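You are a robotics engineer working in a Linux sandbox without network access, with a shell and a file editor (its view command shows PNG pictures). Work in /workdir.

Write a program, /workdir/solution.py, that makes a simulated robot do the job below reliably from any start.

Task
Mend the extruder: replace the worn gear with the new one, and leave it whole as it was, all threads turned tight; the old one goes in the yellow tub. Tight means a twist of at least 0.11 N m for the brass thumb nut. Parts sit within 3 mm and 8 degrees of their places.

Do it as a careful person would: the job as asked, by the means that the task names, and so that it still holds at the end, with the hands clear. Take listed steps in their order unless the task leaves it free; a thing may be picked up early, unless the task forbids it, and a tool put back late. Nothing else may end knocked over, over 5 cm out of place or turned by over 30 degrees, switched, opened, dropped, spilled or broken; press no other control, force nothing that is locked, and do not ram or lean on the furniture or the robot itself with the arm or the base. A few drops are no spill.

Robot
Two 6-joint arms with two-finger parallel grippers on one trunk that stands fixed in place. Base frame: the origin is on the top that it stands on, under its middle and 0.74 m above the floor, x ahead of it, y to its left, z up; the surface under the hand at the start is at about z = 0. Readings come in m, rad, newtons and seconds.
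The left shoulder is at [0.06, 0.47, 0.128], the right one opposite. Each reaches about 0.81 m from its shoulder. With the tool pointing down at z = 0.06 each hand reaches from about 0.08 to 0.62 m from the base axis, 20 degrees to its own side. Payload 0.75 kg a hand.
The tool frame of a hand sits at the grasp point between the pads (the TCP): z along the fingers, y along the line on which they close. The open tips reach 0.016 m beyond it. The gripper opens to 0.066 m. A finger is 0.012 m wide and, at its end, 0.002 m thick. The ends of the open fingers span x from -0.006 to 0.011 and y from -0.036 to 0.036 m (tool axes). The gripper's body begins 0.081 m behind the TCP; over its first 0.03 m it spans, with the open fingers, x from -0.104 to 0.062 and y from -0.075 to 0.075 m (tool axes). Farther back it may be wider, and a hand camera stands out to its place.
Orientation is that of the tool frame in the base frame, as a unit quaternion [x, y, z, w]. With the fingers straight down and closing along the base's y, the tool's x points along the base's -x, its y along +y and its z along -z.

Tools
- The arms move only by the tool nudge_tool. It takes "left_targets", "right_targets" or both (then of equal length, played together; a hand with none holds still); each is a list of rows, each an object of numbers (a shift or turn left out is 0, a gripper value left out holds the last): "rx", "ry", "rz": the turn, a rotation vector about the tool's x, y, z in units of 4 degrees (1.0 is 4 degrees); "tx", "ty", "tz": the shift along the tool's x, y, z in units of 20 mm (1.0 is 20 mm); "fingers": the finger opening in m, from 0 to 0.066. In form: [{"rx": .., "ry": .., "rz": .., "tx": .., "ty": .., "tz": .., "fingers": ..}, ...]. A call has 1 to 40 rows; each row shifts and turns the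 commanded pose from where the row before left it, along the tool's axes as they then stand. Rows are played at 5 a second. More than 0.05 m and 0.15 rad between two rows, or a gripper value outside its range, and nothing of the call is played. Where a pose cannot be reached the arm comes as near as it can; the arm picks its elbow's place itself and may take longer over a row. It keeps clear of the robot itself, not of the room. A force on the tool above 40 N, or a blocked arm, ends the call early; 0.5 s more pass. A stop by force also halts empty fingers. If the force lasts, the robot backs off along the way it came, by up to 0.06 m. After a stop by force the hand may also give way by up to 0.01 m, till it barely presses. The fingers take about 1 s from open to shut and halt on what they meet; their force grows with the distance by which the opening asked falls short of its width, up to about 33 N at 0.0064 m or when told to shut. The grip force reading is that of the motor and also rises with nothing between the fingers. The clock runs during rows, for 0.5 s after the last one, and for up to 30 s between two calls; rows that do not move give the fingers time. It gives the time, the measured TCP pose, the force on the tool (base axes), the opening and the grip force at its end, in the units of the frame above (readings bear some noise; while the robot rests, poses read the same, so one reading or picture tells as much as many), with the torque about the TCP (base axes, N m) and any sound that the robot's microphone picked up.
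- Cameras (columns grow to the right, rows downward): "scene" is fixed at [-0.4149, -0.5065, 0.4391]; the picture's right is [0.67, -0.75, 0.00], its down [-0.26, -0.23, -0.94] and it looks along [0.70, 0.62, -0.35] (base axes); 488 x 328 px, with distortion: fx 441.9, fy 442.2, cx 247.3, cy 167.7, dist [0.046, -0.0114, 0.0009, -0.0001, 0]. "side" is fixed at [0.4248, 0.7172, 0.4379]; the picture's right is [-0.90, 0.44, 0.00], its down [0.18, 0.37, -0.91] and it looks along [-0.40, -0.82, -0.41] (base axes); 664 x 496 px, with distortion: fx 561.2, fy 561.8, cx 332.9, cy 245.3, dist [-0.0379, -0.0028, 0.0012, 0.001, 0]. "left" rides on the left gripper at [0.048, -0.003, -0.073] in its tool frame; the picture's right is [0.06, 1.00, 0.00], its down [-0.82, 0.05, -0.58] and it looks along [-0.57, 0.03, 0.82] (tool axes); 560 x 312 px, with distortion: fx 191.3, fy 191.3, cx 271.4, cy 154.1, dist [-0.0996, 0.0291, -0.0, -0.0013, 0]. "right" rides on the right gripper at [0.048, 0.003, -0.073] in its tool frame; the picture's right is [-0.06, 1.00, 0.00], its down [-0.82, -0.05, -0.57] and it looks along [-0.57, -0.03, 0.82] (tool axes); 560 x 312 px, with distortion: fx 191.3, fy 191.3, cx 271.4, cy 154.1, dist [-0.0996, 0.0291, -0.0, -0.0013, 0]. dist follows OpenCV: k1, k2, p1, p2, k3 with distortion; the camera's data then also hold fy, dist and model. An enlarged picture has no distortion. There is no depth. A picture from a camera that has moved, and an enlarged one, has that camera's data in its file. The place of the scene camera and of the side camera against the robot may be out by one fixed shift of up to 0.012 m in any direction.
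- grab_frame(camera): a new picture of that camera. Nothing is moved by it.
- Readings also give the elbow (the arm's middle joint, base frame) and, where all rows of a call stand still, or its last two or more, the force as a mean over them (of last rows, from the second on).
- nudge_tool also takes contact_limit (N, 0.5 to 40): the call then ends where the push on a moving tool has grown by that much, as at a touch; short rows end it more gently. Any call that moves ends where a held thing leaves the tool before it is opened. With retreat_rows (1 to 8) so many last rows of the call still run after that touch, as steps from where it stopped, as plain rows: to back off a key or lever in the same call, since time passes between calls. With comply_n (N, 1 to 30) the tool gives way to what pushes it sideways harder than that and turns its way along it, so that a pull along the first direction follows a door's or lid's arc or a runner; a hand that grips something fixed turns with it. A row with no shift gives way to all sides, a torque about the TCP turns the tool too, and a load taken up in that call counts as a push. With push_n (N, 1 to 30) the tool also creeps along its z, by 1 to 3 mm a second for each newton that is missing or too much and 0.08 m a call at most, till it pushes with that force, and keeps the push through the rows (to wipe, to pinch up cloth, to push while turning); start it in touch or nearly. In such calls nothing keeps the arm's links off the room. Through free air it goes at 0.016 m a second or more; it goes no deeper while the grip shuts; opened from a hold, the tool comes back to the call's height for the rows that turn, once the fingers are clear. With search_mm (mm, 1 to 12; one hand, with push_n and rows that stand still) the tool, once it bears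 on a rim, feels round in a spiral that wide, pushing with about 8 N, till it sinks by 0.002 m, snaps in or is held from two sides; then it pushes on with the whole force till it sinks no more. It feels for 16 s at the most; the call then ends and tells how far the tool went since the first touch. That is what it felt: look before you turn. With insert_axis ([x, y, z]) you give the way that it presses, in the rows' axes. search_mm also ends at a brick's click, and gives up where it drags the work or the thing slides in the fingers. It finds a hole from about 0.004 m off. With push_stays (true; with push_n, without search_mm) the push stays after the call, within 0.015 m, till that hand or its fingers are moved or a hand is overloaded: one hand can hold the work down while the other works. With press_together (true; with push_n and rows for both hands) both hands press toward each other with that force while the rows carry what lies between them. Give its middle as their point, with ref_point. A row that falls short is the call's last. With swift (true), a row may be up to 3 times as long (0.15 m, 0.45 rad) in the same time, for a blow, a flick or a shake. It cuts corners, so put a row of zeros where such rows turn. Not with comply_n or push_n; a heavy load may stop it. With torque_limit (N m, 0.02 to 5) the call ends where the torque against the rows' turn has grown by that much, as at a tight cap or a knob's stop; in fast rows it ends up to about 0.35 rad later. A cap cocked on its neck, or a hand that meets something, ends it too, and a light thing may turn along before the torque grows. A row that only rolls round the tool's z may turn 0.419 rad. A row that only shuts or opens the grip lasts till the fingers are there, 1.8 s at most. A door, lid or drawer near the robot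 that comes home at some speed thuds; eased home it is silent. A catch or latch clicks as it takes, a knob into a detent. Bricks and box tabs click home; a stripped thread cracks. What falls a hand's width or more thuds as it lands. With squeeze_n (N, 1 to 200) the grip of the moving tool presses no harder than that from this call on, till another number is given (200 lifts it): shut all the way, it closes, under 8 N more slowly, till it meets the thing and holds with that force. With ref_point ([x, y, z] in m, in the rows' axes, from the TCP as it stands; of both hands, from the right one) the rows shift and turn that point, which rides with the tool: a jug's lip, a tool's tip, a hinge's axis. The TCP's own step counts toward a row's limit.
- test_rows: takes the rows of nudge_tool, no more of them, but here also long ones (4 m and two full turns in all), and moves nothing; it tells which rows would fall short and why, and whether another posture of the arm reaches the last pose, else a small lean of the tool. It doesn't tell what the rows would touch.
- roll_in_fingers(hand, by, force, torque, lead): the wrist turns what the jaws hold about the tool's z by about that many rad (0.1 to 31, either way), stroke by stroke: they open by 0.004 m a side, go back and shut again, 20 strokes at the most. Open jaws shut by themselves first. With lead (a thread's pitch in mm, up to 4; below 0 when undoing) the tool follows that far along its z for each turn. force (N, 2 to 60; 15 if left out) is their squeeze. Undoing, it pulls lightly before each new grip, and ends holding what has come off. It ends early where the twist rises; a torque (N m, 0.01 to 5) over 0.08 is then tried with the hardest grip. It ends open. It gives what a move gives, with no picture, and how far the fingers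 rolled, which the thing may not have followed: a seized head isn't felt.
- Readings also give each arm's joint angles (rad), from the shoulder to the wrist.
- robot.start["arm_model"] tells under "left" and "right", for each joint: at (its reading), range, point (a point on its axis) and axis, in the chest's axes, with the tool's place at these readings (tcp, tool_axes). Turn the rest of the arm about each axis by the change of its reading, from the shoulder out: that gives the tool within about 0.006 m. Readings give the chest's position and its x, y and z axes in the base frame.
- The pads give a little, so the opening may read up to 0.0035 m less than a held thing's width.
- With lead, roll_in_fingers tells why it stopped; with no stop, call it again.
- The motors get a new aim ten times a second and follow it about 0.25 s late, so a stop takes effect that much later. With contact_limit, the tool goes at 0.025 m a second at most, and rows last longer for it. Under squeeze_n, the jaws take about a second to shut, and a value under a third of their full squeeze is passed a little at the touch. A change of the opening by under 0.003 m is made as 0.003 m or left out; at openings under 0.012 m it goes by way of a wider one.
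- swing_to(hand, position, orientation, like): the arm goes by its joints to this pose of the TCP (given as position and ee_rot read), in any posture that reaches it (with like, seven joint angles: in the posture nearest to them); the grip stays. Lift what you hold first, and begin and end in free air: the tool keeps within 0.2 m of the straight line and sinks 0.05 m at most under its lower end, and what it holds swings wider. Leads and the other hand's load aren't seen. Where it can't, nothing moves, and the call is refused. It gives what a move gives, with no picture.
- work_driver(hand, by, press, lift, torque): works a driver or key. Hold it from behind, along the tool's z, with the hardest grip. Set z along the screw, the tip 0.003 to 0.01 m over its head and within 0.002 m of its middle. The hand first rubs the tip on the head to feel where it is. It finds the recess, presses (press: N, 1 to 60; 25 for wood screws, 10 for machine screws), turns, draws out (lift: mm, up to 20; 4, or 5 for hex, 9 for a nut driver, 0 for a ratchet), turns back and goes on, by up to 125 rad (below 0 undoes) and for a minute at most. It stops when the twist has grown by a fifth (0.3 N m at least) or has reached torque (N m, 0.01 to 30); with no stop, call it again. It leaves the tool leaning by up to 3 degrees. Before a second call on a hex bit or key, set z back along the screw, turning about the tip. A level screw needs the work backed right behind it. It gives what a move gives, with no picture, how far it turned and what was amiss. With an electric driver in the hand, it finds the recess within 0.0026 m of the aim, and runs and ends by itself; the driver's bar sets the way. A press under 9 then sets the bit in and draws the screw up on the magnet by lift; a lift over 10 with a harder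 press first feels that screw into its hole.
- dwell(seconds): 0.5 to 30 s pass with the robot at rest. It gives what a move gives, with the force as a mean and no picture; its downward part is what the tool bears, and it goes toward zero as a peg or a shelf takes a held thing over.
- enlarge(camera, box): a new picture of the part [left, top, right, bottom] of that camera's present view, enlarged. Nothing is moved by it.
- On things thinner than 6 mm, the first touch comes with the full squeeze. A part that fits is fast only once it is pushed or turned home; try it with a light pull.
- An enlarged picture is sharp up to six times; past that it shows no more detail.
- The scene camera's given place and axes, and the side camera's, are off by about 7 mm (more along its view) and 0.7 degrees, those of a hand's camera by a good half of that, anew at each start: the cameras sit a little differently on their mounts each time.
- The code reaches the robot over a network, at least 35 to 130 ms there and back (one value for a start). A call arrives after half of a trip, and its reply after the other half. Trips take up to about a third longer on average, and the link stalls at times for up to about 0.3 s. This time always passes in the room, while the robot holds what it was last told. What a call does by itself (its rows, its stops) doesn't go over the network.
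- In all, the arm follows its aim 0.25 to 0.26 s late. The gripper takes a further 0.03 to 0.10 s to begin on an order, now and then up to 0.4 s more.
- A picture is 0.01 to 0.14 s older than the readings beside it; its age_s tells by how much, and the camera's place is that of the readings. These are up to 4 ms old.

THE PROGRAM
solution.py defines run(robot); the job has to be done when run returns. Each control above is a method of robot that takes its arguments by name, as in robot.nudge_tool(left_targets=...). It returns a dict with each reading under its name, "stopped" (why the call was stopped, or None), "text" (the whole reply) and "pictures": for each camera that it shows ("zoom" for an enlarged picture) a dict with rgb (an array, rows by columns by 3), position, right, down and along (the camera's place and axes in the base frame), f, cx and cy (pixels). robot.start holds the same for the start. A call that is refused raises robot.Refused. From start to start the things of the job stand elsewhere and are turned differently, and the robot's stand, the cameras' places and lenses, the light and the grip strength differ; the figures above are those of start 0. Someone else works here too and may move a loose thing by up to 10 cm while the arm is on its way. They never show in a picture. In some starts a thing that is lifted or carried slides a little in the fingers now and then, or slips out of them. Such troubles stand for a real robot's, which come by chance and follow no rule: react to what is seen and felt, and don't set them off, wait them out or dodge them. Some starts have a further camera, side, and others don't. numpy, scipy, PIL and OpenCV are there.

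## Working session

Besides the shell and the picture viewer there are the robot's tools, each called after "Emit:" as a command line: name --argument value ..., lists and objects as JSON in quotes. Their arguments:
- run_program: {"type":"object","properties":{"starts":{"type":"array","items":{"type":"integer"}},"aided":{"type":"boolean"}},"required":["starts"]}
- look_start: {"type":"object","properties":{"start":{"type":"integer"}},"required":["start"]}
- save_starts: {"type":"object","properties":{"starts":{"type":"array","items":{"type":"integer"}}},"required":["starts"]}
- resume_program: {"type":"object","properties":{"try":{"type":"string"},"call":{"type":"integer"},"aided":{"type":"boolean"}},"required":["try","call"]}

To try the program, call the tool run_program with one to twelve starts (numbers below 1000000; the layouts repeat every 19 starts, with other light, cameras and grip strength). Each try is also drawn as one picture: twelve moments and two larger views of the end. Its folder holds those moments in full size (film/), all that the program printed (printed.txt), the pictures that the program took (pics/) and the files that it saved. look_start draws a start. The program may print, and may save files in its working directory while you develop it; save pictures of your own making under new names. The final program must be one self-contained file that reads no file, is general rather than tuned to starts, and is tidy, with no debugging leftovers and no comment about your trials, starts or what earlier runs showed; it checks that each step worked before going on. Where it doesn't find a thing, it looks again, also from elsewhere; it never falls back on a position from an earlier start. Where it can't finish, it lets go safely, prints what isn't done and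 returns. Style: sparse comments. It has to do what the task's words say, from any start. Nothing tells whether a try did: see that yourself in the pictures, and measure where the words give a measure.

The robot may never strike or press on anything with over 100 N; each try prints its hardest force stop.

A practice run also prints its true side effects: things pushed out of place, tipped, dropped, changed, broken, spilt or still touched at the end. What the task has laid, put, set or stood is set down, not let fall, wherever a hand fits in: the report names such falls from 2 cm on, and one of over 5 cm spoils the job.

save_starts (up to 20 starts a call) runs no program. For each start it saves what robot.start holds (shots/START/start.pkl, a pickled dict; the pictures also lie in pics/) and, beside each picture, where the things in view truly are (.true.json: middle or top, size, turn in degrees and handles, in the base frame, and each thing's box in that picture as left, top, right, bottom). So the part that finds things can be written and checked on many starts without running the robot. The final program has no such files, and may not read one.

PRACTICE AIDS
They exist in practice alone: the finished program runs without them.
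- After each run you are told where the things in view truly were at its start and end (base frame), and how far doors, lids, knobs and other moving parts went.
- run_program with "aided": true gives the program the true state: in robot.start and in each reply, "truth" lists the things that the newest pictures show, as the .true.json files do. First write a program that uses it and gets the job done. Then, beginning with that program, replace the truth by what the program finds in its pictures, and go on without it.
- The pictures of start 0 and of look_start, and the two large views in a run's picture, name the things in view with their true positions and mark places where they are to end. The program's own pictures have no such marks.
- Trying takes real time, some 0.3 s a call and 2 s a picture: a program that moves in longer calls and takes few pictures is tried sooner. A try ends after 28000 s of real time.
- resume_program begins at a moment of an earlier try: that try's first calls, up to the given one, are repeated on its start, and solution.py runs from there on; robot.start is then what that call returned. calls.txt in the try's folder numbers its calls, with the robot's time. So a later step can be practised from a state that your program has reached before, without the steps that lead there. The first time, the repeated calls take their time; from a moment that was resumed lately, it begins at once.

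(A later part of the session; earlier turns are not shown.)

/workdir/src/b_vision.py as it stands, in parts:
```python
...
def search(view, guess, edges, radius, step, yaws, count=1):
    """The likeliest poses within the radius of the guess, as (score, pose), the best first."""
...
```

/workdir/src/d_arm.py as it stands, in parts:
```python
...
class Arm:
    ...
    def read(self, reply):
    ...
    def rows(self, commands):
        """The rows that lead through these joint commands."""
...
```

```bash
cd /workdir && cat dev/w1.py dev/rec.py dev/mk.sh dev/show.py dev/rematch.py; tail -40 runs/021_start41/printed.txt | cut -c1-220; ls runs/021_start41
```

```text
import traceback
LOG = dict(n=0, depth=0, robot=None, t=0.0, arm=None)
NOTES = []
def say(*a):
    l = '%4.0f c%-3d ' % (LOG['t'], LOG['robot'].n[0]) + ' ' * LOG['depth'] + ' '.join(str(x) for x in a); print(l)
    if a[0] in ('DROP', 'END', '  TRUE', '  found'): NOTES.append(l)
def ps(t):
    return 'None' if t is None else '(%.1f %.1f %.1f y%.1f t%.1f)' % (*t[:3, 3], yaw_of(t), tilt_of(t))
def brief(x):
    if isinstance(x, Arm): return x.side[0].upper()
    if isinstance(x, (Part, Model)): return x.name
    if isinstance(x, np.ndarray) and x.shape == (4, 4): return ps(x)
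    if isinstance(x, float): return '%.1f' % x
    if isinstance(x, list): return '[' + ','.join(brief(y) for y in x) + ']'
    return '' if callable(x) else str(x)
def traced(cls, name, post=None):
    f = getattr(cls, name)
    def g(self, *a, **k):
        say(name, *[brief(x) for x in a]); LOG['depth'] += 1
        try:
            r = f(self, *a, **k)
            if post: say('->', post(self, r, *a))
            return r
        finally: LOG['depth'] -= 1
    setattr(cls, name, g)
_read = Arm.read
def read(self, reply):
    _read(self, reply); LOG['t'] = reply['time']
    if reply.get('truth'): LOG['truth'] = reply['truth']
    if reply.get('stopped'): say('STOPPED', self.side, reply['stopped'], 'F', self.force, 'w %.1f' % self.width)
Arm.read = read
_pic = Arm.picture
def picture(self, box=None):
    v = _pic(self, box); LOG['n'] += 1; v.n = LOG['n']; LOG['arm'] = self
    keep('p%03d' % v.n, self, v, truth=LOG.get('truth'), load=self.load and self.load.name, held=self.held); return v
Arm.picture = picture
_Fit = Fit.__init__
def fit_init(self, *a, **k):
    _Fit(self, *a, **k); LOG['fit'] = self
Fit.__init__ = fit_init
_match = match
def match(view, model, guess, doubt, hiding=(), **k):
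    LOG['fit'] = None
    r = _match(view, model, guess, doubt, hiding, **k); f = LOG['fit']
    got = None if f is None else view.pose @ f.pose
    pickle.dump(dict(guess=guess, doubt=doubt, hiding=hiding, got=got, name=model.name, edges=model.edges.astype(np.float32), outline=len(model.outline), boxes=model.boxes, ok=r is not None), open('m%03d_%s.pkl' % (view.n, model.name[:4].strip()), 'wb'))
    say('p%03d' % view.n, model.name, 'ok' if r is not None else 'FAIL', '' if f is None else 'sh %.2f n %d %s d %s' % (f.share, f.count, ps(got), to_vec(inv(guess) @ got) * (1, 1, 1, 57.3, 57.3, 57.3)))
    return r
_settle = Arm.settle
def settle(self, *a, **k):
    n = LOG['robot'].n[0]; m = _settle(self, *a, **k); say('settle', LOG['robot'].n[0] - n, m, to_vec(inv(a[0]) @ self.tool) * (1, 1, 1, 57.3, 57.3, 57.3)); return m
_desc = Arm.descend
def descend(self, t):
    n = LOG['robot'].n[0]; _desc(self, t); say('descend', LOG['robot'].n[0] - n, to_vec(inv(t) @ self.tool)[:3])
Arm.descend = descend
_mv = Arm.move
def move(self, *a, **k):
    r = _mv(self, *a, **k)
    if self.load and k.get('free') is False and LOG.get('job'): say('  at', ps(inv(LOG['job'].stand) @ self.tool @ self.held), 'F', self.force)
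    return r
Arm.move = move
Arm.settle = settle
for n in 'recover survey find_tray find take_off set_down pick_up put_on unscrew screw_on hand_over'.split():
    if hasattr(Job, n): traced(Job, n)
traced(Job, 'spot_for', lambda s, r, *a: ps(r))
traced(Job, 'grip', lambda s, r, arm, part, *a: '%s w %.1f F %s held %s' % (r, arm.width, arm.force, ps(arm.held @ np.eye(4)) if r else ''))
traced(Job, 'release', lambda s, r, arm, *a: '%s in stand %s F %s' % (ps(r), ps(inv(s.stand) @ r), arm.force))
_rr = Arm.send
def send(self, rows, **o):
    r = _rr(self, rows, **o)
    if self.load is not None and self.load.model is NUT and 'rz' in rows[-1] and len(rows[-1]) == 1: say('roll %.0f twist %.3f w %.1f' % (self.roll, self.twist, self.width))
    return r
Arm.send = send
_rec = Job.recover
def recover(self, arm, part):
    say('DROP', part.name, 'from', ps(part.place), 'stand', ps(self.stand))
    try: _rec(self, arm, part)
    finally:
        for t in LOG.get('truth', []):
            if 'centre' in t and (part.name.split()[-1] in t['name'] or 'motor' in t['name']): say('  TRUE', t['name'], t['centre'], t['yaw'], 'tilt', t.get('tilt'))
        say('  found', ps(part.place), part in self.mounted)
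Job.recover = recover
def run(robot):
    robot, state = restore(robot); LOG['robot'] = robot
    job = Job(robot) if state is None else state
    LOG['job'] = job
    if state is not None:
        LOG['n'] = 500
        for p in job.nuts + job.plates + [job.worn, job.new]: p.model = [m for m in (NUT, SINK, FAN, GUARD, WORN, NEW) if m.name == p.name][0]
    try:
        while job.done < len(job.steps()):
            mark(job.done, robot, job)
            job.steps()[job.done](); job.done += 1
        say('END')
    except Exception:
        print(traceback.format_exc()[-900:]); NOTES.append(traceback.format_exc().splitlines()[-1])
    print('.' * 2200)
    print('\n'.join(NOTES)[-900:])


import pickle, time
np.set_printoptions(precision=2, suppress=True, linewidth=200)
def keep(name, arm, view, **extra):
    cv2.imwrite(name + '.jpg', view.rgb[..., ::-1], [1, 97, cv2.IMWRITE_JPEG_SAMPLING_FACTOR, cv2.IMWRITE_JPEG_SAMPLING_FACTOR_444])
    v = View.__new__(View); v.__dict__.update(view.__dict__); d = dict(v.__dict__); d.pop('smooth'); d.pop('rgb'); d.pop('mask', 0)
    pickle.dump(dict(view=d, q=arm.q, tool=arm.tool, eye=arm.eye, width=arm.width, side=arm.side, bias=arm.bias, **extra), open(name + '.pkl', 'wb'))
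def truth(reply, name, k=0):
    t = [t for t in reply['truth'] if t['name'] == name and 'centre' in t][k]
    return shift(*(1000 * np.array(t['centre']))) @ turn(t['yaw'])
import base64, zlib, io
class Count:
    def __init__(s, robot, n=0): s.__dict__['r'] = robot; s.__dict__['n'] = [n]
    def __getattr__(s, k):
        v = getattr(s.r, k)
        if k in ('start', 'Refused'): return v
        def f(**kw):
            s.n[0] += 1; return v(**kw)
        return f
class Pk(pickle.Pickler):
    def persistent_id(s, o):
        if isinstance(o, Count): return ('robot',)
        if isinstance(o, type) and globals().get(o.__name__) is o and o.__module__ == __name__: return ('class', o.__name__)
        if isinstance(o, np.ndarray) and o.ndim == 3 and o.size > 1e5: return ('blank', o.shape, o.dtype.str)
    def reducer_override(s, o):
        if not isinstance(o, type) and type(o).__module__ == __name__ and not callable(o): return (object.__new__, (type(o),), o.__dict__)
        return NotImplemented
def mark(name, robot, state):
    with open(f'mark_{name}_{robot.n[0]}.bin', 'wb') as f: Pk(f, 4).dump((robot.n[0], state))
def restore(robot):
    c = Count(robot)
    if 'STATE' not in globals(): return c, None
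    u = type('U', (pickle.Unpickler,), {'persistent_load': lambda s, p: c if p[0] == 'robot' else globals()[p[1]] if p[0] == 'class' else np.zeros(p[1], p[2])})
    c.n[0], state = u(io.BytesIO(zlib.decompress(base64.b64decode(STATE)))).load()
    return c, state
#!/bin/bash
# mk.sh [-m markfile] files...
cd /workdir; M=""; if [ "$1" = -m ]; then M=$2; shift 2; fi
cat src/*.py dev/rec.py "$@" > solution.py
if [ -n "$M" ]; then python3 -c "
import base64,zlib;print('STATE =',base64.b64encode(zlib.compress(open('$M','rb').read())))" >> solution.py; fi
python3 -c "exec(open('solution.py').read())"
# show.py out cols scale dir:n ...   draws the fit of the match on picture n
exec(open('/workdir/dev/util.py').read())
out,cols,s=sys.argv[1],int(sys.argv[2]),float(sys.argv[3]); ims=[]
for a in sys.argv[4:]:
    d,ns=a.split(':'); d=glob.glob('/workdir/runs/'+d.replace('_','_start'))[0]
    for n in ns.split(','):
        raw=n.endswith('r'); n=int(n.rstrip('r')); r=rload('%s/p%03d.pkl'%(d,n)); v=r['v']; ms=glob.glob('%s/m%03d_*.pkl'%(d,n)); im=bgr(v,s)
        txt='%s p%d'%(d[-8:],n)
        if ms and not raw:
            m=pickle.load(open(ms[-1],'rb')); t=m['guess'] if m['got'] is None else m['got']
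            boxes=m['boxes']+[(inv(t)@b,lo,hi) for b,lo,hi in m['hiding']]
            im=draw(v,inv(v.pose)@t,m['edges'].astype(float),s,boxes,v.mask,im); txt+=' '+m['name']+(' ok' if m['ok'] else ' FAIL')
        cv2.putText(im,txt,(4,14),0,0.5,(0,255,255)); 
        ims.append(im if not ims else cv2.resize(im,ims[0].shape[1::-1]))
cv2.imwrite(out,grid(ims,cols))
# rematch.py name globs...: re-runs match for saved pictures with the current models
exec(open('/workdir/dev/util.py').read())
name=sys.argv[1]; M={m.name[:4].strip():m for m in (NUT,SINK,FAN,GUARD,WORN,NEW,TUB,DISH)}[name]
_F=Fit.__init__; last={}
def fi(s,*a,**k): _F(s,*a,**k); last['f']=s
Fit.__init__=fi
for g in sys.argv[2:]:
    for f in sorted(glob.glob('/workdir/runs/%s/m*_%s.pkl'%(g,name))):
        m=pickle.load(open(f,'rb')); d=rload(os.path.dirname(f)+'/p'+os.path.basename(f)[1:4]+'.pkl'); last['f']=None
        r=match(d['v'],M,m['guess'],m['doubt'],m['hiding']); F=last['f']
        if F is not None and (F.share<float(os.environ.get('SH',0.9)) or not m['ok']): print(f[14:],m['ok'],r is not None,'%.2f %d'%(F.share,F.count),(d['v'].pose@F.pose)[:3,3]-m['got'][:3,3], 'held' if d.get('load') else '')
 491 c317  descend 1 [-0.58 -0.77 -0.52]
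 491 c317  grip R heat sink (143.5 -163.9 1.1 y43.7 t0.0)
 493 c318   -> True w 41.4 F [-0.6  1.2  0.7] held (3.8 0.0 18.6 y0.2 t179.7)
 494 c320  p075 heat sink ok sh 0.83 n 154 (145.3 -164.5 32.3 y43.8 t0.9) d [ 0.6  -0.   -0.44 -0.27 -0.64  0.06]
 494 c320 put_on R heat sink
 500 c323  p076 extruder ok sh 0.84 n 121 (289.7 -58.8 1.2 y109.0 t0.6) d [-0.68 -0.4   0.46 -0.3  -0.23 -0.15]
 501 c325  p077 heat sink ok sh 0.84 n 154 (289.8 -59.3 114.1 y109.2 t0.8) d [ 0.11  0.   -0.07  0.03 -0.3   0.06]
 501 c326  p078 extruder ok sh 0.81 n 105 (289.5 -58.6 1.6 y109.1 t0.6) d [ 0.24  0.19  0.48  0.04 -0.02  0.14]
 505 c329  settle 3 True [ 0.55  0.43 -0.17 -0.08 -0.14  0.05]
 506 c330    at (-1.5 -1.3 104.5 y-0.0 t0.4) F [ 0.8 -0.3 11.4]
 510 c331    at (2.5 -0.5 66.7 y0.3 t0.4) F [2.1 3.8 2.9]
 511 c333  p079 extruder ok sh 0.81 n 118 (289.3 -58.7 1.1 y109.1 t0.8) d [ 0.03  0.2  -0.56 -0.06 -0.13 -0.02]
 512 c335  p080 heat sink FAIL sh 0.28 n 50 (288.4 -58.8 119.8 y109.2 t2.1) d [2.   2.35 2.82 0.72 2.58 0.1 ]
 512 c336  p081 extruder ok sh 0.87 n 115 (289.5 -58.9 1.6 y109.0 t0.7) d [-0.31 -0.1   0.47  0.01  0.04 -0.14]
 525 c345  settle 9 True [-0.71  0.2  -0.39  0.17  0.16 -0.11]
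 526 c346    at (-1.3 -0.4 101.4 y-0.2 t0.2) F [-1.3  1.3  2.5]
 529 c347    at (2.1 -6.0 84.7 y0.2 t2.3) F [ 1.8  0.8 19.2]
*a, **k)
  File "solution.py", line 628, in move
    done = self.play(commands, **options)
  File "solution.py", line 602, in play
    return self.send(self.rows(commands), **options)
           ~~~~~~~~~^^^^^^^^^^^^^^^^^^^^^^^^^^^^^^^^
  File "solution.py", line 1324, in send
    r = _rr(self, rows, **o)
  File "solution.py", line 590, in send
    self.read(self.robot.nudge_tool(**{f"{self.side}_targets": rows[first:first + 40]}, **options))
              ~~~~~~~~~~~~~~~~~~~~~^^^^^^^^^^^^^^^^^^^^^^^^^^^^^^^^^^^^^^^^^^^^^^^^^^^^^^^^^^^^^^^
  File "solution.py", line 1236, in f
    s.n[0] += 1; return v(**kw)
                        ~^^^^^^
    return self._answer()
           ~~~~~~~~~~~~^^
Refused: row 1 steps farther than a row can; nothing moved

............................................................................................................................................................................................................................
Refused: row 1 steps farther than a row can; nothing moved
calls.txt
film
film.png
m004_extr.pkl
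m005_extr.pkl
m006_extr.pkl
m007_extr.pkl
m013_extr.pkl
m014_extr.pkl
m015_extr.pkl
m016_extr.pkl
m020_dish.pkl
m022_yell.pkl
m023_extr.pkl
m024_extr.pkl
m025_extr.pkl
m026_extr.pkl
m027_extr.pkl
m028_extr.pkl
m029_extr.pkl
m030_extr.pkl
m031_extr.pkl
m032_thum.pkl
m033_thum.pkl
m034_extr.pkl
m035_extr.pkl
m036_extr.pkl
m037_extr.pkl
m038_extr.pkl
m039_extr.pkl
m040_extr.pkl
m041_extr.pkl
m042_extr.pkl
m043_thum.pkl
m044_thum.pkl
m045_extr.pkl
m046_extr.pkl
m047_guar.pkl
m048_guar.pkl
m049_extr.pkl
m050_extr.pkl
m051_fan.pkl
m052_fan.pkl
m053_extr.pkl
m054_extr.pkl
m055_heat.pkl
m056_heat.pkl
m057_extr.pkl
m058_extr.pkl
m059_worn.pkl
m060_worn.pkl
m061_new.pkl
m062_new.pkl
m063_new.pkl
m064_new.pkl
m065_new.pkl
m066_new.pkl
m067_new.pkl
m068_new.pkl
m069_extr.pkl
m070_new.pkl
m071_extr.pkl
m072_new.pkl
m073_heat.pkl
m074_heat.pkl
m075_heat.pkl
m076_extr.pkl
m077_heat.pkl
m078_extr.pkl
m079_extr.pkl
m080_heat.pkl
m081_extr.pkl
mark_0_2.bin
mark_1_45.bin
mark_2_99.bin
mark_3_164.bin
mark_4_187.bin
mark_5_206.bin
mark_6_226.bin
mark_7_258.bin
mark_8_308.bin
p001.jpg
p001.pkl
p002.jpg
p002.pkl
p003.jpg
p003.pkl
p004.jpg
p004.pkl
p005.jpg
p005.pkl
p006.jpg
p006.pkl
p007.jpg
p007.pkl
p008.jpg
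p008.pkl
p009.jpg
p009.pkl
p010.jpg
p010.pkl
p011.jpg
p011.pkl
p012.jpg
p012.pkl
p013.jpg
p013.pkl
p014.jpg
p014.pkl
p015.jpg
p015.pkl
p016.jpg
p016.pkl
p017.jpg
p017.pkl
p018.jpg
p018.pkl
p019.jpg
p019.pkl
p020.jpg
p020.pkl
p021.jpg
p021.pkl
p022.jpg
p022.pkl
p023.jpg
p023.pkl
p024.jpg
p024.pkl
p025.jpg
p025.pkl
p026.jpg
p026.pkl
p027.jpg
p027.pkl
p028.jpg
p028.pkl
p029.jpg
p029.pkl
p030.jpg
p030.pkl
p031.jpg
p031.pkl
p032.jpg
p032.pkl
p033.jpg
p033.pkl
p034.jpg
p034.pkl
p035.jpg
p035.pkl
p036.jpg
p036.pkl
p037.jpg
p037.pkl
p038.jpg
p038.pkl
p039.jpg
p039.pkl
p040.jpg
p040.pkl
p041.jpg
p041.pkl
p042.jpg
p042.pkl
p043.jpg
p043.pkl
p044.jpg
p044.pkl
p045.jpg
p045.pkl
p046.jpg
p046.pkl
p047.jpg
p047.pkl
p048.jpg
p048.pkl
p049.jpg
p049.pkl
p050.jpg
p050.pkl
p051.jpg
p051.pkl
p052.jpg
p052.pkl
p053.jpg
p053.pkl
p054.jpg
p054.pkl
p055.jpg
p055.pkl
p056.jpg
p056.pkl
p057.jpg
p057.pkl
p058.jpg
p058.pkl
p059.jpg
p059.pkl
p060.jpg
p060.pkl
p061.jpg
p061.pkl
p062.jpg
p062.pkl
p063.jpg
p063.pkl
p064.jpg
p064.pkl
p065.jpg
p065.pkl
p066.jpg
p066.pkl
p067.jpg
p067.pkl
p068.jpg
p068.pkl
p069.jpg
p069.pkl
p070.jpg
p070.pkl
p071.jpg
p071.pkl
p072.jpg
p072.pkl
p073.jpg
p073.pkl
p074.jpg
p074.pkl
p075.jpg
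p075.pkl
p076.jpg
p076.pkl
p077.jpg
p077.pkl
p078.jpg
p078.pkl
p079.jpg
p079.pkl
p080.jpg
p080.pkl
p081.jpg
p081.pkl
pics
printed.txt
solution.py
```

```bash
cd /workdir && python3 dev/show.py pics/m.png 3 0.8 021_41:77,80,80r 021_45:77 021_52:70 021_53:65 019_40:88; tail -12 runs/021_start41/calls.txt | cut -c1-600
```

```text
336 512.5 s enlarge
337 513.9 s nudge_tool
338 515.3 s nudge_tool
339 516.6 s nudge_tool
340 518.0 s nudge_tool
341 519.4 s nudge_tool
342 520.7 s nudge_tool
343 522.1 s nudge_tool
344 523.5 s nudge_tool
345 524.8 s nudge_tool
346 526.0 s nudge_tool
347 529.0 s nudge_tool
```

View /workdir/pics/m.png

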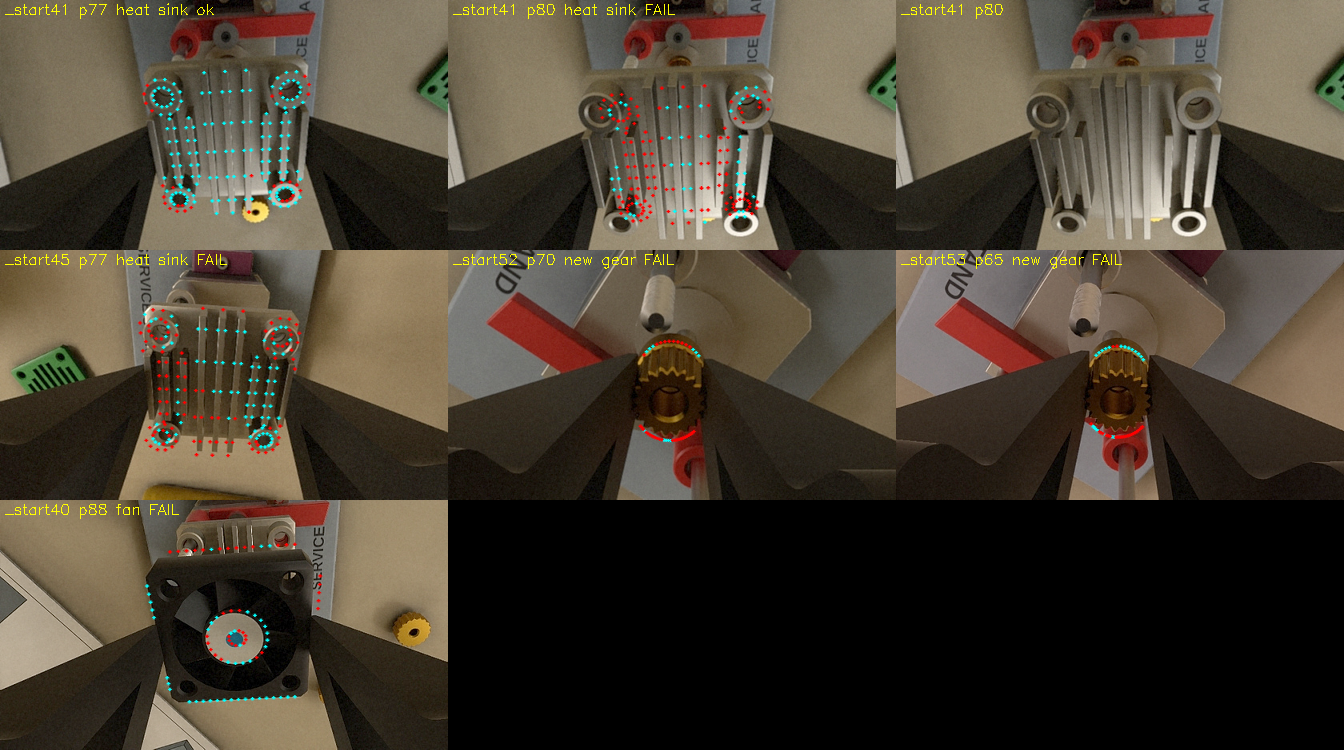

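```bash
cd /workdir && python3 - <<'E'
import re,glob
for f in sorted(glob.glob('runs/02[01]_*/printed.txt')+glob.glob('runs/019_*/printed.txt')):
    L=open(f).read().splitlines(); cur=None; out=[]
    for l in L:
        m=re.search(r'c\d+\s+put_on . (.*)',l)
        if m: cur=m.group(1); out.append('\n   '+cur[:5]+':'); continue
        if cur and re.search(r'c\d+\s+(screw_on|pick_up|recover)',l): cur=None
        if cur:
            m=re.search(r' at \((\S+) (\S+) (\S+) y\S+ t(\S+)\) F \[(.*)\]',l)
            if m:
                F=[float(x) for x in m.group(5).split()]
                out.append('[%s %s %s F%.0f]'%(m.group(1),m.group(2),m.group(3),F[2]))
    print(f[5:16],''.join(out))
E
```

```text
019_start38 
   new g:
   heat :
   fan:
   guard:
   thumb:
   thumb:
019_start39 
   new g:
   heat :
   fan:
   guard:
   thumb:
   thumb:
019_start40 
   new g:
   heat :
   fan:
   guard:
   thumb:
019_start41 
   new g:
   heat :
   fan:
   guard:
   thumb:
019_start44 
   new g:
   heat :
   fan:
   guard:
   thumb:
019_start45 
   new g:
   heat :
   fan:
   guard:
   thumb:
019_start46 
019_start47 
020_start39 
020_start41 
020_start45 
021_start41 
   new g:[0.8 -0.3 62.9 F6][0.1 -0.2 50.2 F3]
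   heat :[-1.5 -1.3 104.5 F11][2.5 -0.5 66.7 F3][-1.3 -0.4 101.4 F2][2.1 -6.0 84.7 F19]
021_start44 
   new g:[0.3 0.3 60.9 F4][0.2 0.4 50.6 F10]
   heat :[-0.0 -1.0 103.3 F6][-0.1 -0.4 69.3 F4]
   fan:[-1.1 0.1 99.8 F3][-0.5 0.3 81.4 F6]
   guard:[0.0 -0.7 100.7 F5][-0.3 -1.1 91.7 F8]
   thumb:[-15.3 -15.3 101.9 F9]
   thumb:[15.8 16.1 102.4 F3]
021_start45 
   new g:[0.6 0.4 59.5 F3][0.4 0.6 51.4 F10]
   heat :
   heat :[0.0 -0.7 100.1 F4][-0.7 -0.7 72.8 F13]
   fan:[0.0 0.1 103.8 F10][-2.0 -0.3 80.5 F4]
   guard:[-0.2 -0.5 99.7 F4][-0.4 -0.3 90.0 F6]
   thumb:[-15.5 -15.9 101.2 F9]
   thumb:[14.6 15.1 104.1 F3]
021_start46 
   new g:[0.2 0.1 61.6 F4][0.0 0.1 51.3 F5]
   heat :[-0.4 -0.4 100.5 F4][-0.1 -0.2 69.5 F9]
   fan:[0.1 -0.2 101.0 F4][0.1 -0.2 81.8 F8]
   guard:[-1.3 -0.1 100.2 F4][-1.0 -0.2 91.8 F7]
   thumb:[-15.4 -14.9 101.6 F7]
   thumb:[15.3 16.2 101.9 F8]
021_start47 
   new g:[0.1 -0.3 59.8 F4][0.3 0.2 50.7 F4]
   heat :[0.4 -0.9 100.8 F3][0.2 0.0 68.2 F6]
   fan:[0.6 0.1 104.4 F14][-1.0 -0.5 80.4 F7]
   guard:[0.2 -0.2 100.7 F4][0.8 -0.8 90.6 F7]
   thumb:[-16.8 -15.3 100.6 F6]
   thumb:[14.5 14.6 102.4 F8]
021_start48 
   new g:[0.4 0.6 60.1 F3][0.4 0.4 51.2 F9]
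   heat :[-0.4 -0.0 99.9 F4][-0.3 0.2 68.9 F9]
   fan:[-0.2 0.1 100.7 F4][-0.2 0.2 81.1 F6]
   guard:[0.9 -0.1 100.3 F3][0.2 -0.5 90.7 F8]
   thumb:[-15.4 -15.7 101.4 F9]
   thumb:[15.3 15.6 101.0 F7]
021_start49 
   new g:[-0.0 -0.1 58.9 F3][-0.2 -0.2 50.3 F7]
   heat :[0.1 0.5 101.2 F4][0.5 0.4 69.5 F7]
   fan:[0.5 -0.2 101.2 F4][0.2 -0.3 81.0 F7]
   guard:[-0.2 -0.0 100.8 F3][0.1 0.3 91.7 F9]
   thumb:[-15.3 -15.2 100.9 F9]
   thumb:[15.3 15.9 101.8 F2]
021_start50 
   new g:[0.3 0.0 62.3 F3][0.4 -0.0 50.9 F4]
   heat :[0.2 -0.4 99.8 F4][0.2 -0.2 70.0 F9]
   fan:[0.4 -0.0 100.2 F3][0.3 0.2 81.8 F11]
   guard:[-0.6 -0.4 100.1 F3][-0.5 -0.3 92.0 F12]
   thumb:[-15.2 -14.9 101.4 F7]
   thumb:[15.5 16.5 101.6 F6]
021_start51 
   new g:[-0.0 0.1 60.9 F4][-0.2 0.1 50.3 F4]
   heat :[0.2 -1.2 100.1 F4][-0.4 -0.7 68.5 F8]
   fan:[0.0 -1.3 100.5 F5][-0.4 -1.3 80.7 F6]
   guard:[-0.3 -0.1 103.4 F7][-0.6 -0.6 91.1 F4]
   thumb:[-15.4 -15.9 101.3 F7]
   thumb:[15.5 15.2 101.2 F8]
021_start52 
   new g:[-0.2 -0.2 60.2 F3][-0.2 0.1 49.8 F6]
   heat :[-0.0 -0.3 100.6 F4][0.2 0.2 68.2 F4]
   fan:[-0.8 -0.5 101.7 F5][-0.4 -1.0 80.9 F3]
   guard:[0.1 -0.2 99.7 F3][0.9 -0.2 89.9 F6]
   thumb:[-16.4 -15.7 100.4 F8]
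   thumb:[14.4 15.3 100.6 F5]
021_start53 
   new g:[0.2 -0.2 59.8 F4][0.2 -0.4 50.6 F5]
   heat :[-0.3 -0.3 101.0 F3][-0.1 0.0 69.3 F6]
   fan:[-0.6 -0.4 100.6 F4][-0.9 -0.6 80.0 F7]
   guard:[0.4 0.1 99.9 F3][0.5 0.7 90.7 F6]
   thumb:[-15.4 -15.8 103.2 F3]
   thumb:[14.8 14.7 101.3 F7]
021_start54 
   new g:[-0.2 -0.2 64.0 F7][0.1 0.2 51.1 F8]
   heat :[0.8 0.1 99.2 F3][0.2 0.2 69.9 F8]
   fan:[-0.7 0.2 100.6 F4][-1.3 -0.3 80.8 F7]
   guard:
   guard:[0.8 -0.1 98.0 F3][0.2 -0.2 92.2 F9]
   thumb:[-16.4 -14.8 104.6 F8]
   thumb:[15.1 16.4 101.4 F9]
```

```bash
cd /workdir && awk '/screw_on/{c++} c==1' runs/021_start52/printed.txt | cut -c1-170 | grep -v ' roll ' | head -60
```

```text
 598 c416 screw_on L thumb nut
 601 c418  p101 extruder ok sh 0.87 n 257 (173.7 61.1 -0.2 y44.0 t0.2) d [ 1.11  0.06 -0.93  0.01 -0.6  -0.44]
 602 c420  p102 extruder ok sh 0.89 n 258 (173.6 61.0 -0.0 y43.9 t0.1) d [-0.08 -0.07  0.19  0.08  0.01 -0.1 ]
 604 c421  settle 1 True [ 0.   -0.04  0.4  -0.12  0.2  -0.04]
 604 c421  grip L thumb nut (173.0 39.1 102.2 y43.9 t0.1)
 605 c422   -> True w 18.6 F [-2.9  6.9 -0.3] held (1.3 0.0 19.6 y46.8 t179.7)
 613 c425  p103 extruder ok sh 0.89 n 254 (172.8 61.7 -0.2 y43.0 t0.2) d [-0.07  1.06 -0.15  0.19 -0.08 -0.9 ]
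 616 c427  settle 2 True [-0.29 -0.71 -0.21 -0.05  0.24 -0.01]
 616 c427  grip L thumb nut (171.9 39.5 101.4 y43.0 t0.2)
 617 c428   -> True w 18.6 F [-1.9  4.5 -0.1] held (1.4 0.0 21.4 y46.9 t179.7)
 625 c431  p104 extruder ok sh 0.90 n 260 (171.4 61.7 0.2 y41.9 t0.3) d [-1.04  0.94  0.37 -0.19 -0.14 -1.19]
 629 c434  settle 3 True [-0.16  0.04 -1.29 -0.03  0.11 -0.18]
 629 c434  grip L thumb nut (169.6 39.5 101.1 y41.8 t0.3)
 630 c435   -> True w 18.4 F [-2.1  7.3 -0.5] held (1.8 0.0 21.6 y47.7 t179.7)
 638 c438  p105 extruder ok sh 0.88 n 257 (167.9 62.4 -0.1 y39.7 t0.2) d [-2.12  2.81 -0.27  0.22  0.26 -2.15]
 640 c439  settle 1 True [-0.12  0.09  0.33  0.07  0.18 -0.1 ]
 640 c439  grip L thumb nut (166.0 40.3 100.2 y39.6 t0.2)
 641 c440   -> True w 18.6 F [ 0.6 -1.8 -0.1] held (1.5 0.0 20.2 y49.4 t179.8)
 649 c443  p106 extruder ok sh 0.89 n 255 (165.8 62.5 -0.2 y38.3 t0.1) d [-1.57  1.4  -0.1  -0.17 -0.08 -1.28]
 653 c446  settle 3 True [ 0.03 -0.67 -0.32 -0.02 -0.15  0.24]
 653 c446  grip L thumb nut (163.0 40.7 99.5 y38.3 t0.1)
 654 c447   -> True w 18.9 F [-2.3  6.7  0.6] held (1.6 0.0 21.1 y50.2 t179.3)
 662 c450  p107 extruder ok sh 0.91 n 237 (165.3 63.6 -0.2 y37.3 t0.2) d [ 0.25  1.12 -0.02  0.15 -0.07 -0.99]
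 668 c454  settle 4 True [ 0.36 -0.78 -0.19 -0.06 -0.23 -0.18]
 668 c454  grip L thumb nut (162.2 41.5 98.8 y37.2 t0.2)
 669 c455   -> True w 18.4 F [-2.  10.7 -0.2] held (0.8 0.0 20.9 y51.1 t179.3)
 682 c465  p108 extruder ok sh 0.92 n 238 (164.9 63.4 -0.1 y37.1 t0.3) d [-0.43  0.03  0.06  0.1   0.03 -0.16]
 684 c467  settle 2 True [ 0.12  0.26  0.87  0.03  0.15 -0.27]
 684 c467  grip L thumb nut (161.9 41.2 98.2 y37.1 t0.3)
 686 c468   -> True w 18.6 F [-1.4  7.  -0.2] held (0.8 0.0 20.2 y51.9 t179.8)
 706 c494  release L
 708 c495   -> (161.2 41.2 97.7 y148.6 t0.6) in stand (-16.1 -15.0 97.9 y111.5 t0.3) F [-1.7  9.9 -2.6]
 709 c496 pick_up L thumb nut
 717 c500  p109 thumb nut ok sh 0.98 n 94 (130.3 -60.8 -1.6 y-100.8 t0.1) d [ 0.88  0.27 -0.56  0.05  0.06  0.  ]
 719 c502  p110 thumb nut ok sh 1.00 n 96 (130.2 -60.4 -1.4 y-100.8 t0.0) d [-0.44 -0.16  0.24  0.01  0.01  0.  ]
 722 c504  settle 2 True [ 0.77  0.28  1.02  0.08  0.26 -0.25]
 723 c505  descend 1 [ 0.34 -0.09 -0.65]
 723 c505  grip L thumb nut (130.2 -60.4 -1.4 y-100.8 t0.0)
 724 c506   -> True w 18.6 F [-0.3  4.6 -0.7] held (-0.3 0.0 21.8 y78.5 t180.0)
 726 c508  p111 thumb nut ok sh 1.00 n 68 (129.6 -57.7 23.0 y-100.9 t0.6) d [-0.09  0.16 -0.18  0.    0.   -0.  ]
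 726 c508 put_on L thumb nut
 734 c511  p112 extruder ok sh 0.98 n 145 (163.9 62.2 1.5 y37.1 t0.8) d [-1.53 -0.32  1.66 -0.64  0.87  0.03]
 735 c513  p113 thumb nut ok sh 1.00 n 68 (168.7 84.2 116.4 y138.6 t1.0) d [-0.05 -0.1   0.21  0.   -0.    0.  ]
 735 c514  p114 extruder ok sh 0.98 n 139 (163.9 62.0 1.6 y37.0 t0.9) d [-0.12 -0.22  0.03  0.03  0.15 -0.08]
 738 c516  settle 2 True [ 0.12 -0.2  -1.07  0.02 -0.15 -0.1 ]
 739 c517    at (14.4 15.3 100.6 y101.4 t0.0) F [-0.4 -1.3  4.9]
 739 c517  release L
 740 c518   -> (167.0 84.3 101.9 y138.4 t1.0) in stand (14.4 15.3 100.6 y101.4 t0.0) F [ 0.1  1.4 -1.8]
 742 c520  p115 thumb nut ok sh 0.92 n 88 (167.3 84.3 103.0 y37.0 t1.0) d [-0.88 -0.34 -4.37  0.02  0.02 -0.  ]
```

```bash
cd /workdir && python3 - <<'E'
import re,glob,numpy as np
np.set_printoptions(precision=1,suppress=True,linewidth=200)
for f in sorted(glob.glob('runs/021_*/printed.txt')):
    L=open(f).read().splitlines(); cur=None; rows={}; k=0; st=None; ds=[]
    for l in L:
        m=re.search(r'c\d+\s+(unscrew|screw_on|take_off|pick_up|put_on|set_down) (.)',l)
        if m: cur=m.group(1); k+=1; arm=m.group(2); continue
        if cur in('unscrew','screw_on'):
            m=re.search(r'settle \d+ \w+ \[(.*)\]',l)
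            if m: st=np.array(m.group(1).split(),float)
            m=re.search(r'extruder ok.* d \[(.*)\]',l)
            if m: d=np.array(m.group(1).split(),float)
            m=re.search(r'-> True w (\S+) F \[(.*)\] held \((\S+) \S+ (\S+)',l)
            if m: rows.setdefault((k,cur,arm),[]).append((-st[0],float(m.group(3)),np.hypot(*d[:2]),d[5],-st[1]))
    print(f[5:16])
    for (k,c,a),r in rows.items():
        r=np.array(r); print('   ',c[:5],a,'creep x %.1f±%.1f'%((r[:,1]-r[:,0]).mean(),(r[:,1]-r[:,0]).std()),'held',r[:,1],'drag',r[1:,2],'yaw %.1f'%r[1:,3].sum())
E
```

```text
021_start41
    unscr R creep x 0.5±0.6 held [ 1.3  0.6  0.9  0.1 -0.9  0.7  1.3] drag [0.4 0.5 0.3 0.3 0.1 0.1] yaw 0.4
    unscr R creep x 0.7±0.5 held [ 1.   1.3  0.2  1.3 -0.2  0.5 -0.1] drag [0.3 0.3 0.4 0.4 0.3 0.6] yaw -0.0
021_start44
    unscr L creep x 0.8±0.5 held [ 0.6  1.3  1.7 -0.2  0.8  0.4  0.4] drag [0.7 0.2 0.3 0.6 0.3 0.2] yaw 0.0
    unscr L creep x 0.8±0.5 held [ 1.7  0.   0.4  0.8 -0.   1.8  0.2] drag [1.1 0.1 0.4 0.5 0.4 1.1] yaw 1.8
    screw L creep x -0.2±0.4 held [ 0.7  0.1  0.5 -0.5 -0.3 -0.6 -0.3] drag [0.2 0.4 0.5 0.3 0.1 0.1] yaw -0.4
    screw R creep x 0.5±0.4 held [ 0.3 -0.2  0.9  0.7  0.5  0.9 -0.3] drag [0.6 0.4 0.2 0.2 0.4 0.4] yaw 0.5
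021_start45
    unscr L creep x 0.4±0.6 held [ 1.   1.3  0.   1.3  1.2  0.5 -0.2] drag [0.5 0.6 0.3 0.9 1.  0.2] yaw -0.3
    unscr L creep x 0.2±0.3 held [ 0.3  0.4  0.4 -0.2  0.6  0.8 -0. ] drag [0.2 0.5 0.4 0.6 0.5 0.7] yaw 0.3
    screw L creep x 0.7±0.4 held [-0.4  0.7  0.2  1.  -0.2  0.5  1.9] drag [0.5 0.4 0.5 0.4 0.1 0.4] yaw -0.6
    screw L creep x 0.4±0.4 held [-0.6  0.5  0.4  0.8  0.5  1.2  0.4] drag [0.2 0.8 0.3 1.6 1.1 1.2] yaw -4.6
021_start46
    unscr R creep x 0.7±0.6 held [ 0.9 -0.   0.9  0.6 -0.   2.1  0.2] drag [0.5 0.4 0.5 0.4 0.1 0.3] yaw -0.0
    unscr R creep x 0.3±0.2 held [ 0.6 -0.2  0.2  0.4 -0.2  0.7  0.7] drag [0.1 0.2 0.2 0.2 0.1 0.5] yaw -0.2
    screw R creep x 0.2±0.2 held [ 0.2  0.4  0.3 -0.1  0.   0.2 -0.2] drag [0.3 0.4 0.3 0.2 0.1 0.1] yaw 0.0
    screw R creep x 0.5±0.4 held [ 0.6  0.2  0.4  1.1  0.3  0.7 -0.6] drag [0.2 0.6 0.5 0.2 0.5 0.3] yaw 0.1
021_start47
    unscr L creep x 1.1±0.3 held [1.6 0.8 0.8 1.7 1.6 1.3 0.8] drag [0.5 0.5 0.5 0.4 0.2 0.2] yaw -0.6
    unscr L creep x 0.5±0.8 held [ 1.3  1.2  0.3  1.2 -1.3 -0.3  1.1] drag [0.6 0.3 0.6 0.7 0.8 0.7] yaw 0.1
    screw L creep x 1.2±0.2 held [1.8 0.9 1.  1.  0.6 0.7 1.2] drag [0.4 0.2 0.3 0.3 0.2 0.2] yaw 0.1
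    screw L creep x 1.1±0.2 held [1.2 1.3 1.  1.4 0.3 1.7 0.8] drag [0.3 1.2 0.3 1.5 0.2 0.7] yaw -3.0
021_start48
    unscr L creep x 0.9±0.3 held [0.3 0.8 1.6 0.5 0.7 1.1 0.6] drag [0.2 0.4 0.5 0.2 0.3 0.5] yaw 0.1
    unscr L creep x 0.2±0.4 held [-0.5  0.7  0.2  1.2  0.1  0.5  0.3] drag [0.1 0.5 0.4 0.5 0.7 0.7] yaw 1.6
    screw L creep x 0.3±0.7 held [ 0.3  0.5  0.9 -0.5  1.4  0.7 -0.4] drag [0.5 0.2 0.6 0.1 0.4 0.4] yaw -0.2
    screw L creep x 0.5±0.5 held [-0.1  1.4 -0.9  1.3  0.5 -0.8  2.   1.4] drag [0.6 0.9 0.2 1.6 0.3 0.4 1. ] yaw -2.1
021_start49
    unscr R creep x 0.6±0.6 held [ 1.8  1.   0.6  0.   0.5  1.  -0.7] drag [0.7 0.3 0.2 0.3 0.3 0.3] yaw 0.3
    unscr R creep x 0.4±0.6 held [ 0.4 -0.9  0.2  0.5  0.8  1.2  0.8] drag [0.1 0.2 0.1 0.2 0.2 0.3] yaw -0.3
    screw R creep x 0.7±0.2 held [ 1.1  0.5 -0.2  1.1  0.8  1.4  0.6] drag [0.6 0.1 0.2 0.3 0.2 0.3] yaw -0.6
    screw R creep x 0.2±0.4 held [-0.3  0.1  0.3 -0.4  0.9  0.2 -0.1] drag [0.1 0.2 0.2 0.2 0.2 0. ] yaw 0.2
021_start50
    unscr R creep x 0.1±0.5 held [ 0.2  0.1 -0.3 -0.6  0.1 -0.3 -0.9] drag [0.1 0.4 0.2 0.3 0.2 0.1] yaw -0.1
    unscr R creep x 0.4±0.5 held [-0.1  0.7  1.3  0.2 -0.4 -0.5  0. ] drag [0.1 0.7 0.5 0.2 0.1 0.3] yaw -1.1
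    screw R creep x 0.4±0.6 held [ 1.3 -0.5  0.5  0.2 -0.   1.6  0.4] drag [0.4 0.5 0.4 0.2 0.2 0.1] yaw -0.0
    screw R creep x 0.5±0.4 held [ 0.3  2.2 -0.5  0.7  0.5  0.9  0.2] drag [0.4 1.  0.6 0.3 0.3 0.3] yaw -0.9
021_start51
    unscr L creep x 0.3±0.2 held [ 0.4  0.6 -0.5  0.3  0.1 -0.4  0.2] drag [0.2 0.3 0.1 0.3 0.2 0.1] yaw 0.2
    unscr L creep x 0.4±0.3 held [-0.   0.3  0.8  0.  -0.2  0.2  0.3] drag [0.3 0.4 1.  0.2 0.4 0.2] yaw 1.8
    screw L creep x 0.9±0.4 held [-0.7  0.5  1.6  1.1  1.7  1.1  0.6] drag [0.3 0.4 0.2 0.2 0.3 0.2] yaw 0.2
    screw L creep x 0.0±0.3 held [ 0.1 -0.2  0.   0.3  0.4  0.2 -1.2] drag [0.4 0.6 0.7 0.7 0.4 0.7] yaw -2.7
021_start52
    unscr L creep x 0.8±0.6 held [0.1 1.2 0.8 0.4 1.2 1.7 0.1] drag [0.5 0.4 0.5 0.2 0.1 0.2] yaw 0.4
    unscr L creep x 0.9±0.4 held [0.8 0.6 0.6 0.  0.9 0.1 1.3] drag [0.2 0.3 0.3 0.3 0.3 0.4] yaw 0.3
    screw L creep x 1.3±0.2 held [1.3 1.4 1.8 1.5 1.6 0.8 0.8] drag [1.1 1.4 3.5 2.1 1.1 0.4] yaw -6.7
    screw L creep x 0.8±0.6 held [-0.4  1.9  1.4  0.3 -0.1  0.2  1. ] drag [0.3 2.8 2.  0.3 0.1 0.2] yaw -3.6
021_start53
    unscr L creep x 0.3±0.5 held [ 0.6  1.6 -0.2 -0.6  0.9 -0.1  0.2] drag [0.3 1.3 1.  0.7 0.6 0.2] yaw 0.8
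    unscr L creep x 0.4±0.4 held [ 0.1 -0.3  0.4  0.   1.2  0.3  1.6] drag [0.5 0.9 0.7 0.5 0.3 0.1] yaw 0.2
    screw L creep x 0.2±0.6 held [ 1.2 -0.5  0.8  0.8  0.7  0.1  0.4] drag [1.3 0.3 0.5 1.9 1.6 1.4] yaw -6.2
    screw L creep x 0.5±0.6 held [-0.4 -0.1  0.5  0.7 -0.7  1.  -0.2] drag [0.5 0.5 0.2 0.1 0.4 0.6] yaw -0.1
021_start54
    unscr L creep x 0.9±0.4 held [ 1.9 -0.4  0.4  0.7  1.1  1.   0.7] drag [0.3 0.5 0.4 0.7 1.2 0.5] yaw -0.3
    unscr L creep x 0.4±0.5 held [ 0.7 -0.4  0.4  0.9  1.3  0.   0.8] drag [0.2 0.5 0.5 0.4 0.5 0.3] yaw -0.1
    screw L creep x 0.9±0.6 held [ 0.9  1.3  1.2  2.2  0.1 -0.3  1.4] drag [0.2 0.4 0.2 0.3 0.2 0.4] yaw 0.7
    screw L creep x 0.7±0.7 held [ 0.8  0.9  0.1  0.2 -0.6  1.2  1.7] drag [0.3 0.4 0.1 0.1 0.2 0.3] yaw 0.3
```

```bash
cd /workdir && python3 - <<'E'
import re,glob,numpy as np
np.set_printoptions(precision=2,suppress=True,linewidth=200)
rows={}
for f in sorted(glob.glob('runs/021_*/printed.txt')):
    L=open(f).read().splitlines(); cur=None
    for l in L:
        m=re.search(r'c\d+\s+(unscrew|screw_on|take_off|pick_up|put_on|set_down) (.) (\w+)',l)
        if m: cur=m.group(1); name=m.group(3); arm=m.group(2); continue
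        if cur:
            m=re.search(r'descend \d+ \[(.*)\]',l) or re.search(r'settle \d+ \w+ \[(.*)\]',l)
            if m: st=np.array(m.group(1).split(),float)
            m=re.search(r'-> True w (\S+) F \[(.*)\] held \((\S+) \S+ (\S+)',l)
            if m: rows.setdefault((cur,name,arm),[]).append((float(m.group(3))+st[0]-(0 if name=='thumb' else 3),*np.array(m.group(2).split(),float),float(m.group(4))+st[2]))
for k,r in sorted(rows.items()):
    r=np.array(r); print(k,len(r),r.mean(0),r.std(0))
E
```

```text
('pick_up', 'fan', 'L') 8 [-0.35 -0.54  1.86 -0.11 18.49] [0.5  1.6  4.51 0.72 0.52]
('pick_up', 'fan', 'R') 3 [-0.05  0.   -2.87 -0.23 18.28] [0.12 1.59 1.11 0.41 0.26]
('pick_up', 'guard', 'L') 10 [-0.24 -0.9   1.96  0.14 17.75] [0.5  1.32 4.46 0.56 0.32]
('pick_up', 'guard', 'R') 3 [-0.58 -0.37 -1.03  0.43 17.53] [0.42 0.6  2.96 0.17 0.18]
('pick_up', 'heat', 'L') 9 [-0.06 -0.57  1.29  0.31 17.82] [0.56 1.75 1.55 0.92 0.37]
('pick_up', 'heat', 'R') 4 [-0.25 -1.45 -4.2   0.1  17.96] [0.28 3.31 5.19 0.64 0.11]
('pick_up', 'new', 'L') 12 [-0.35 -0.81  1.31 -0.27 23.7 ] [0.74 1.04 1.39 0.42 0.2 ]
('pick_up', 'new', 'R') 3 [-0.58 -2.63 -6.   -0.17 23.57] [0.81 0.29 0.29 0.26 0.32]
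('pick_up', 'thumb', 'L') 15 [-0.11  0.09 -0.05 -0.24 21.32] [0.56 0.71 2.05 0.38 0.19]
('pick_up', 'thumb', 'R') 7 [ 0.15 -0.53 -2.1   0.03 21.3 ] [0.2  1.27 2.59 0.51 0.12]
('pick_up', 'worn', 'R') 4 [-0.55 -1.4  -5.3   0.13 24.2 ] [1.13 0.3  4.04 0.72 0.45]
('screw_on', 'thumb', 'L') 106 [ 0.62 -0.98  2.28  0.05 20.38] [0.64 1.74 4.46 0.69 0.56]
('screw_on', 'thumb', 'R') 49 [ 0.43 -0.46 -1.8   0.01 20.5 ] [0.44 1.05 3.46 0.58 0.54]
('take_off', 'fan', 'L') 8 [-0.09  0.06 -0.1   0.91 18.41] [0.41 1.88 5.28 1.44 0.26]
('take_off', 'fan', 'R') 4 [-0.12 -0.7  -0.38  0.2  18.39] [0.19 1.57 3.27 0.34 0.1 ]
('take_off', 'guard', 'L') 8 [-0.33  0.18 -0.24  0.72 17.63] [0.47 1.17 3.27 1.46 0.4 ]
('take_off', 'guard', 'R') 4 [-0.1  -0.02 -0.38  0.33 17.53] [0.41 0.95 2.99 0.41 0.18]
('take_off', 'heat', 'L') 8 [-0.39 -0.11  1.65  0.41 17.84] [0.37 1.61 4.11 0.44 0.26]
('take_off', 'heat', 'R') 4 [-0.26 -0.5  -2.48  0.38 17.68] [0.61 0.66 4.27 0.9  0.41]
('take_off', 'worn', 'L') 4 [-0.09  0.55 -0.88  0.27 23.43] [0.27 1.   3.29 0.51 0.36]
('take_off', 'worn', 'R') 8 [-0.28 -0.71 -1.8   0.62 24.14] [0.46 1.37 2.54 0.85 0.29]
('unscrew', 'thumb', 'L') 112 [ 0.58 -1.33  2.94  0.19 20.47] [0.53 1.61 4.32 0.69 0.52]
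('unscrew', 'thumb', 'R') 56 [ 0.45 -0.55 -1.71  0.25 20.41] [0.54 1.67 3.75 0.71 0.65]
```

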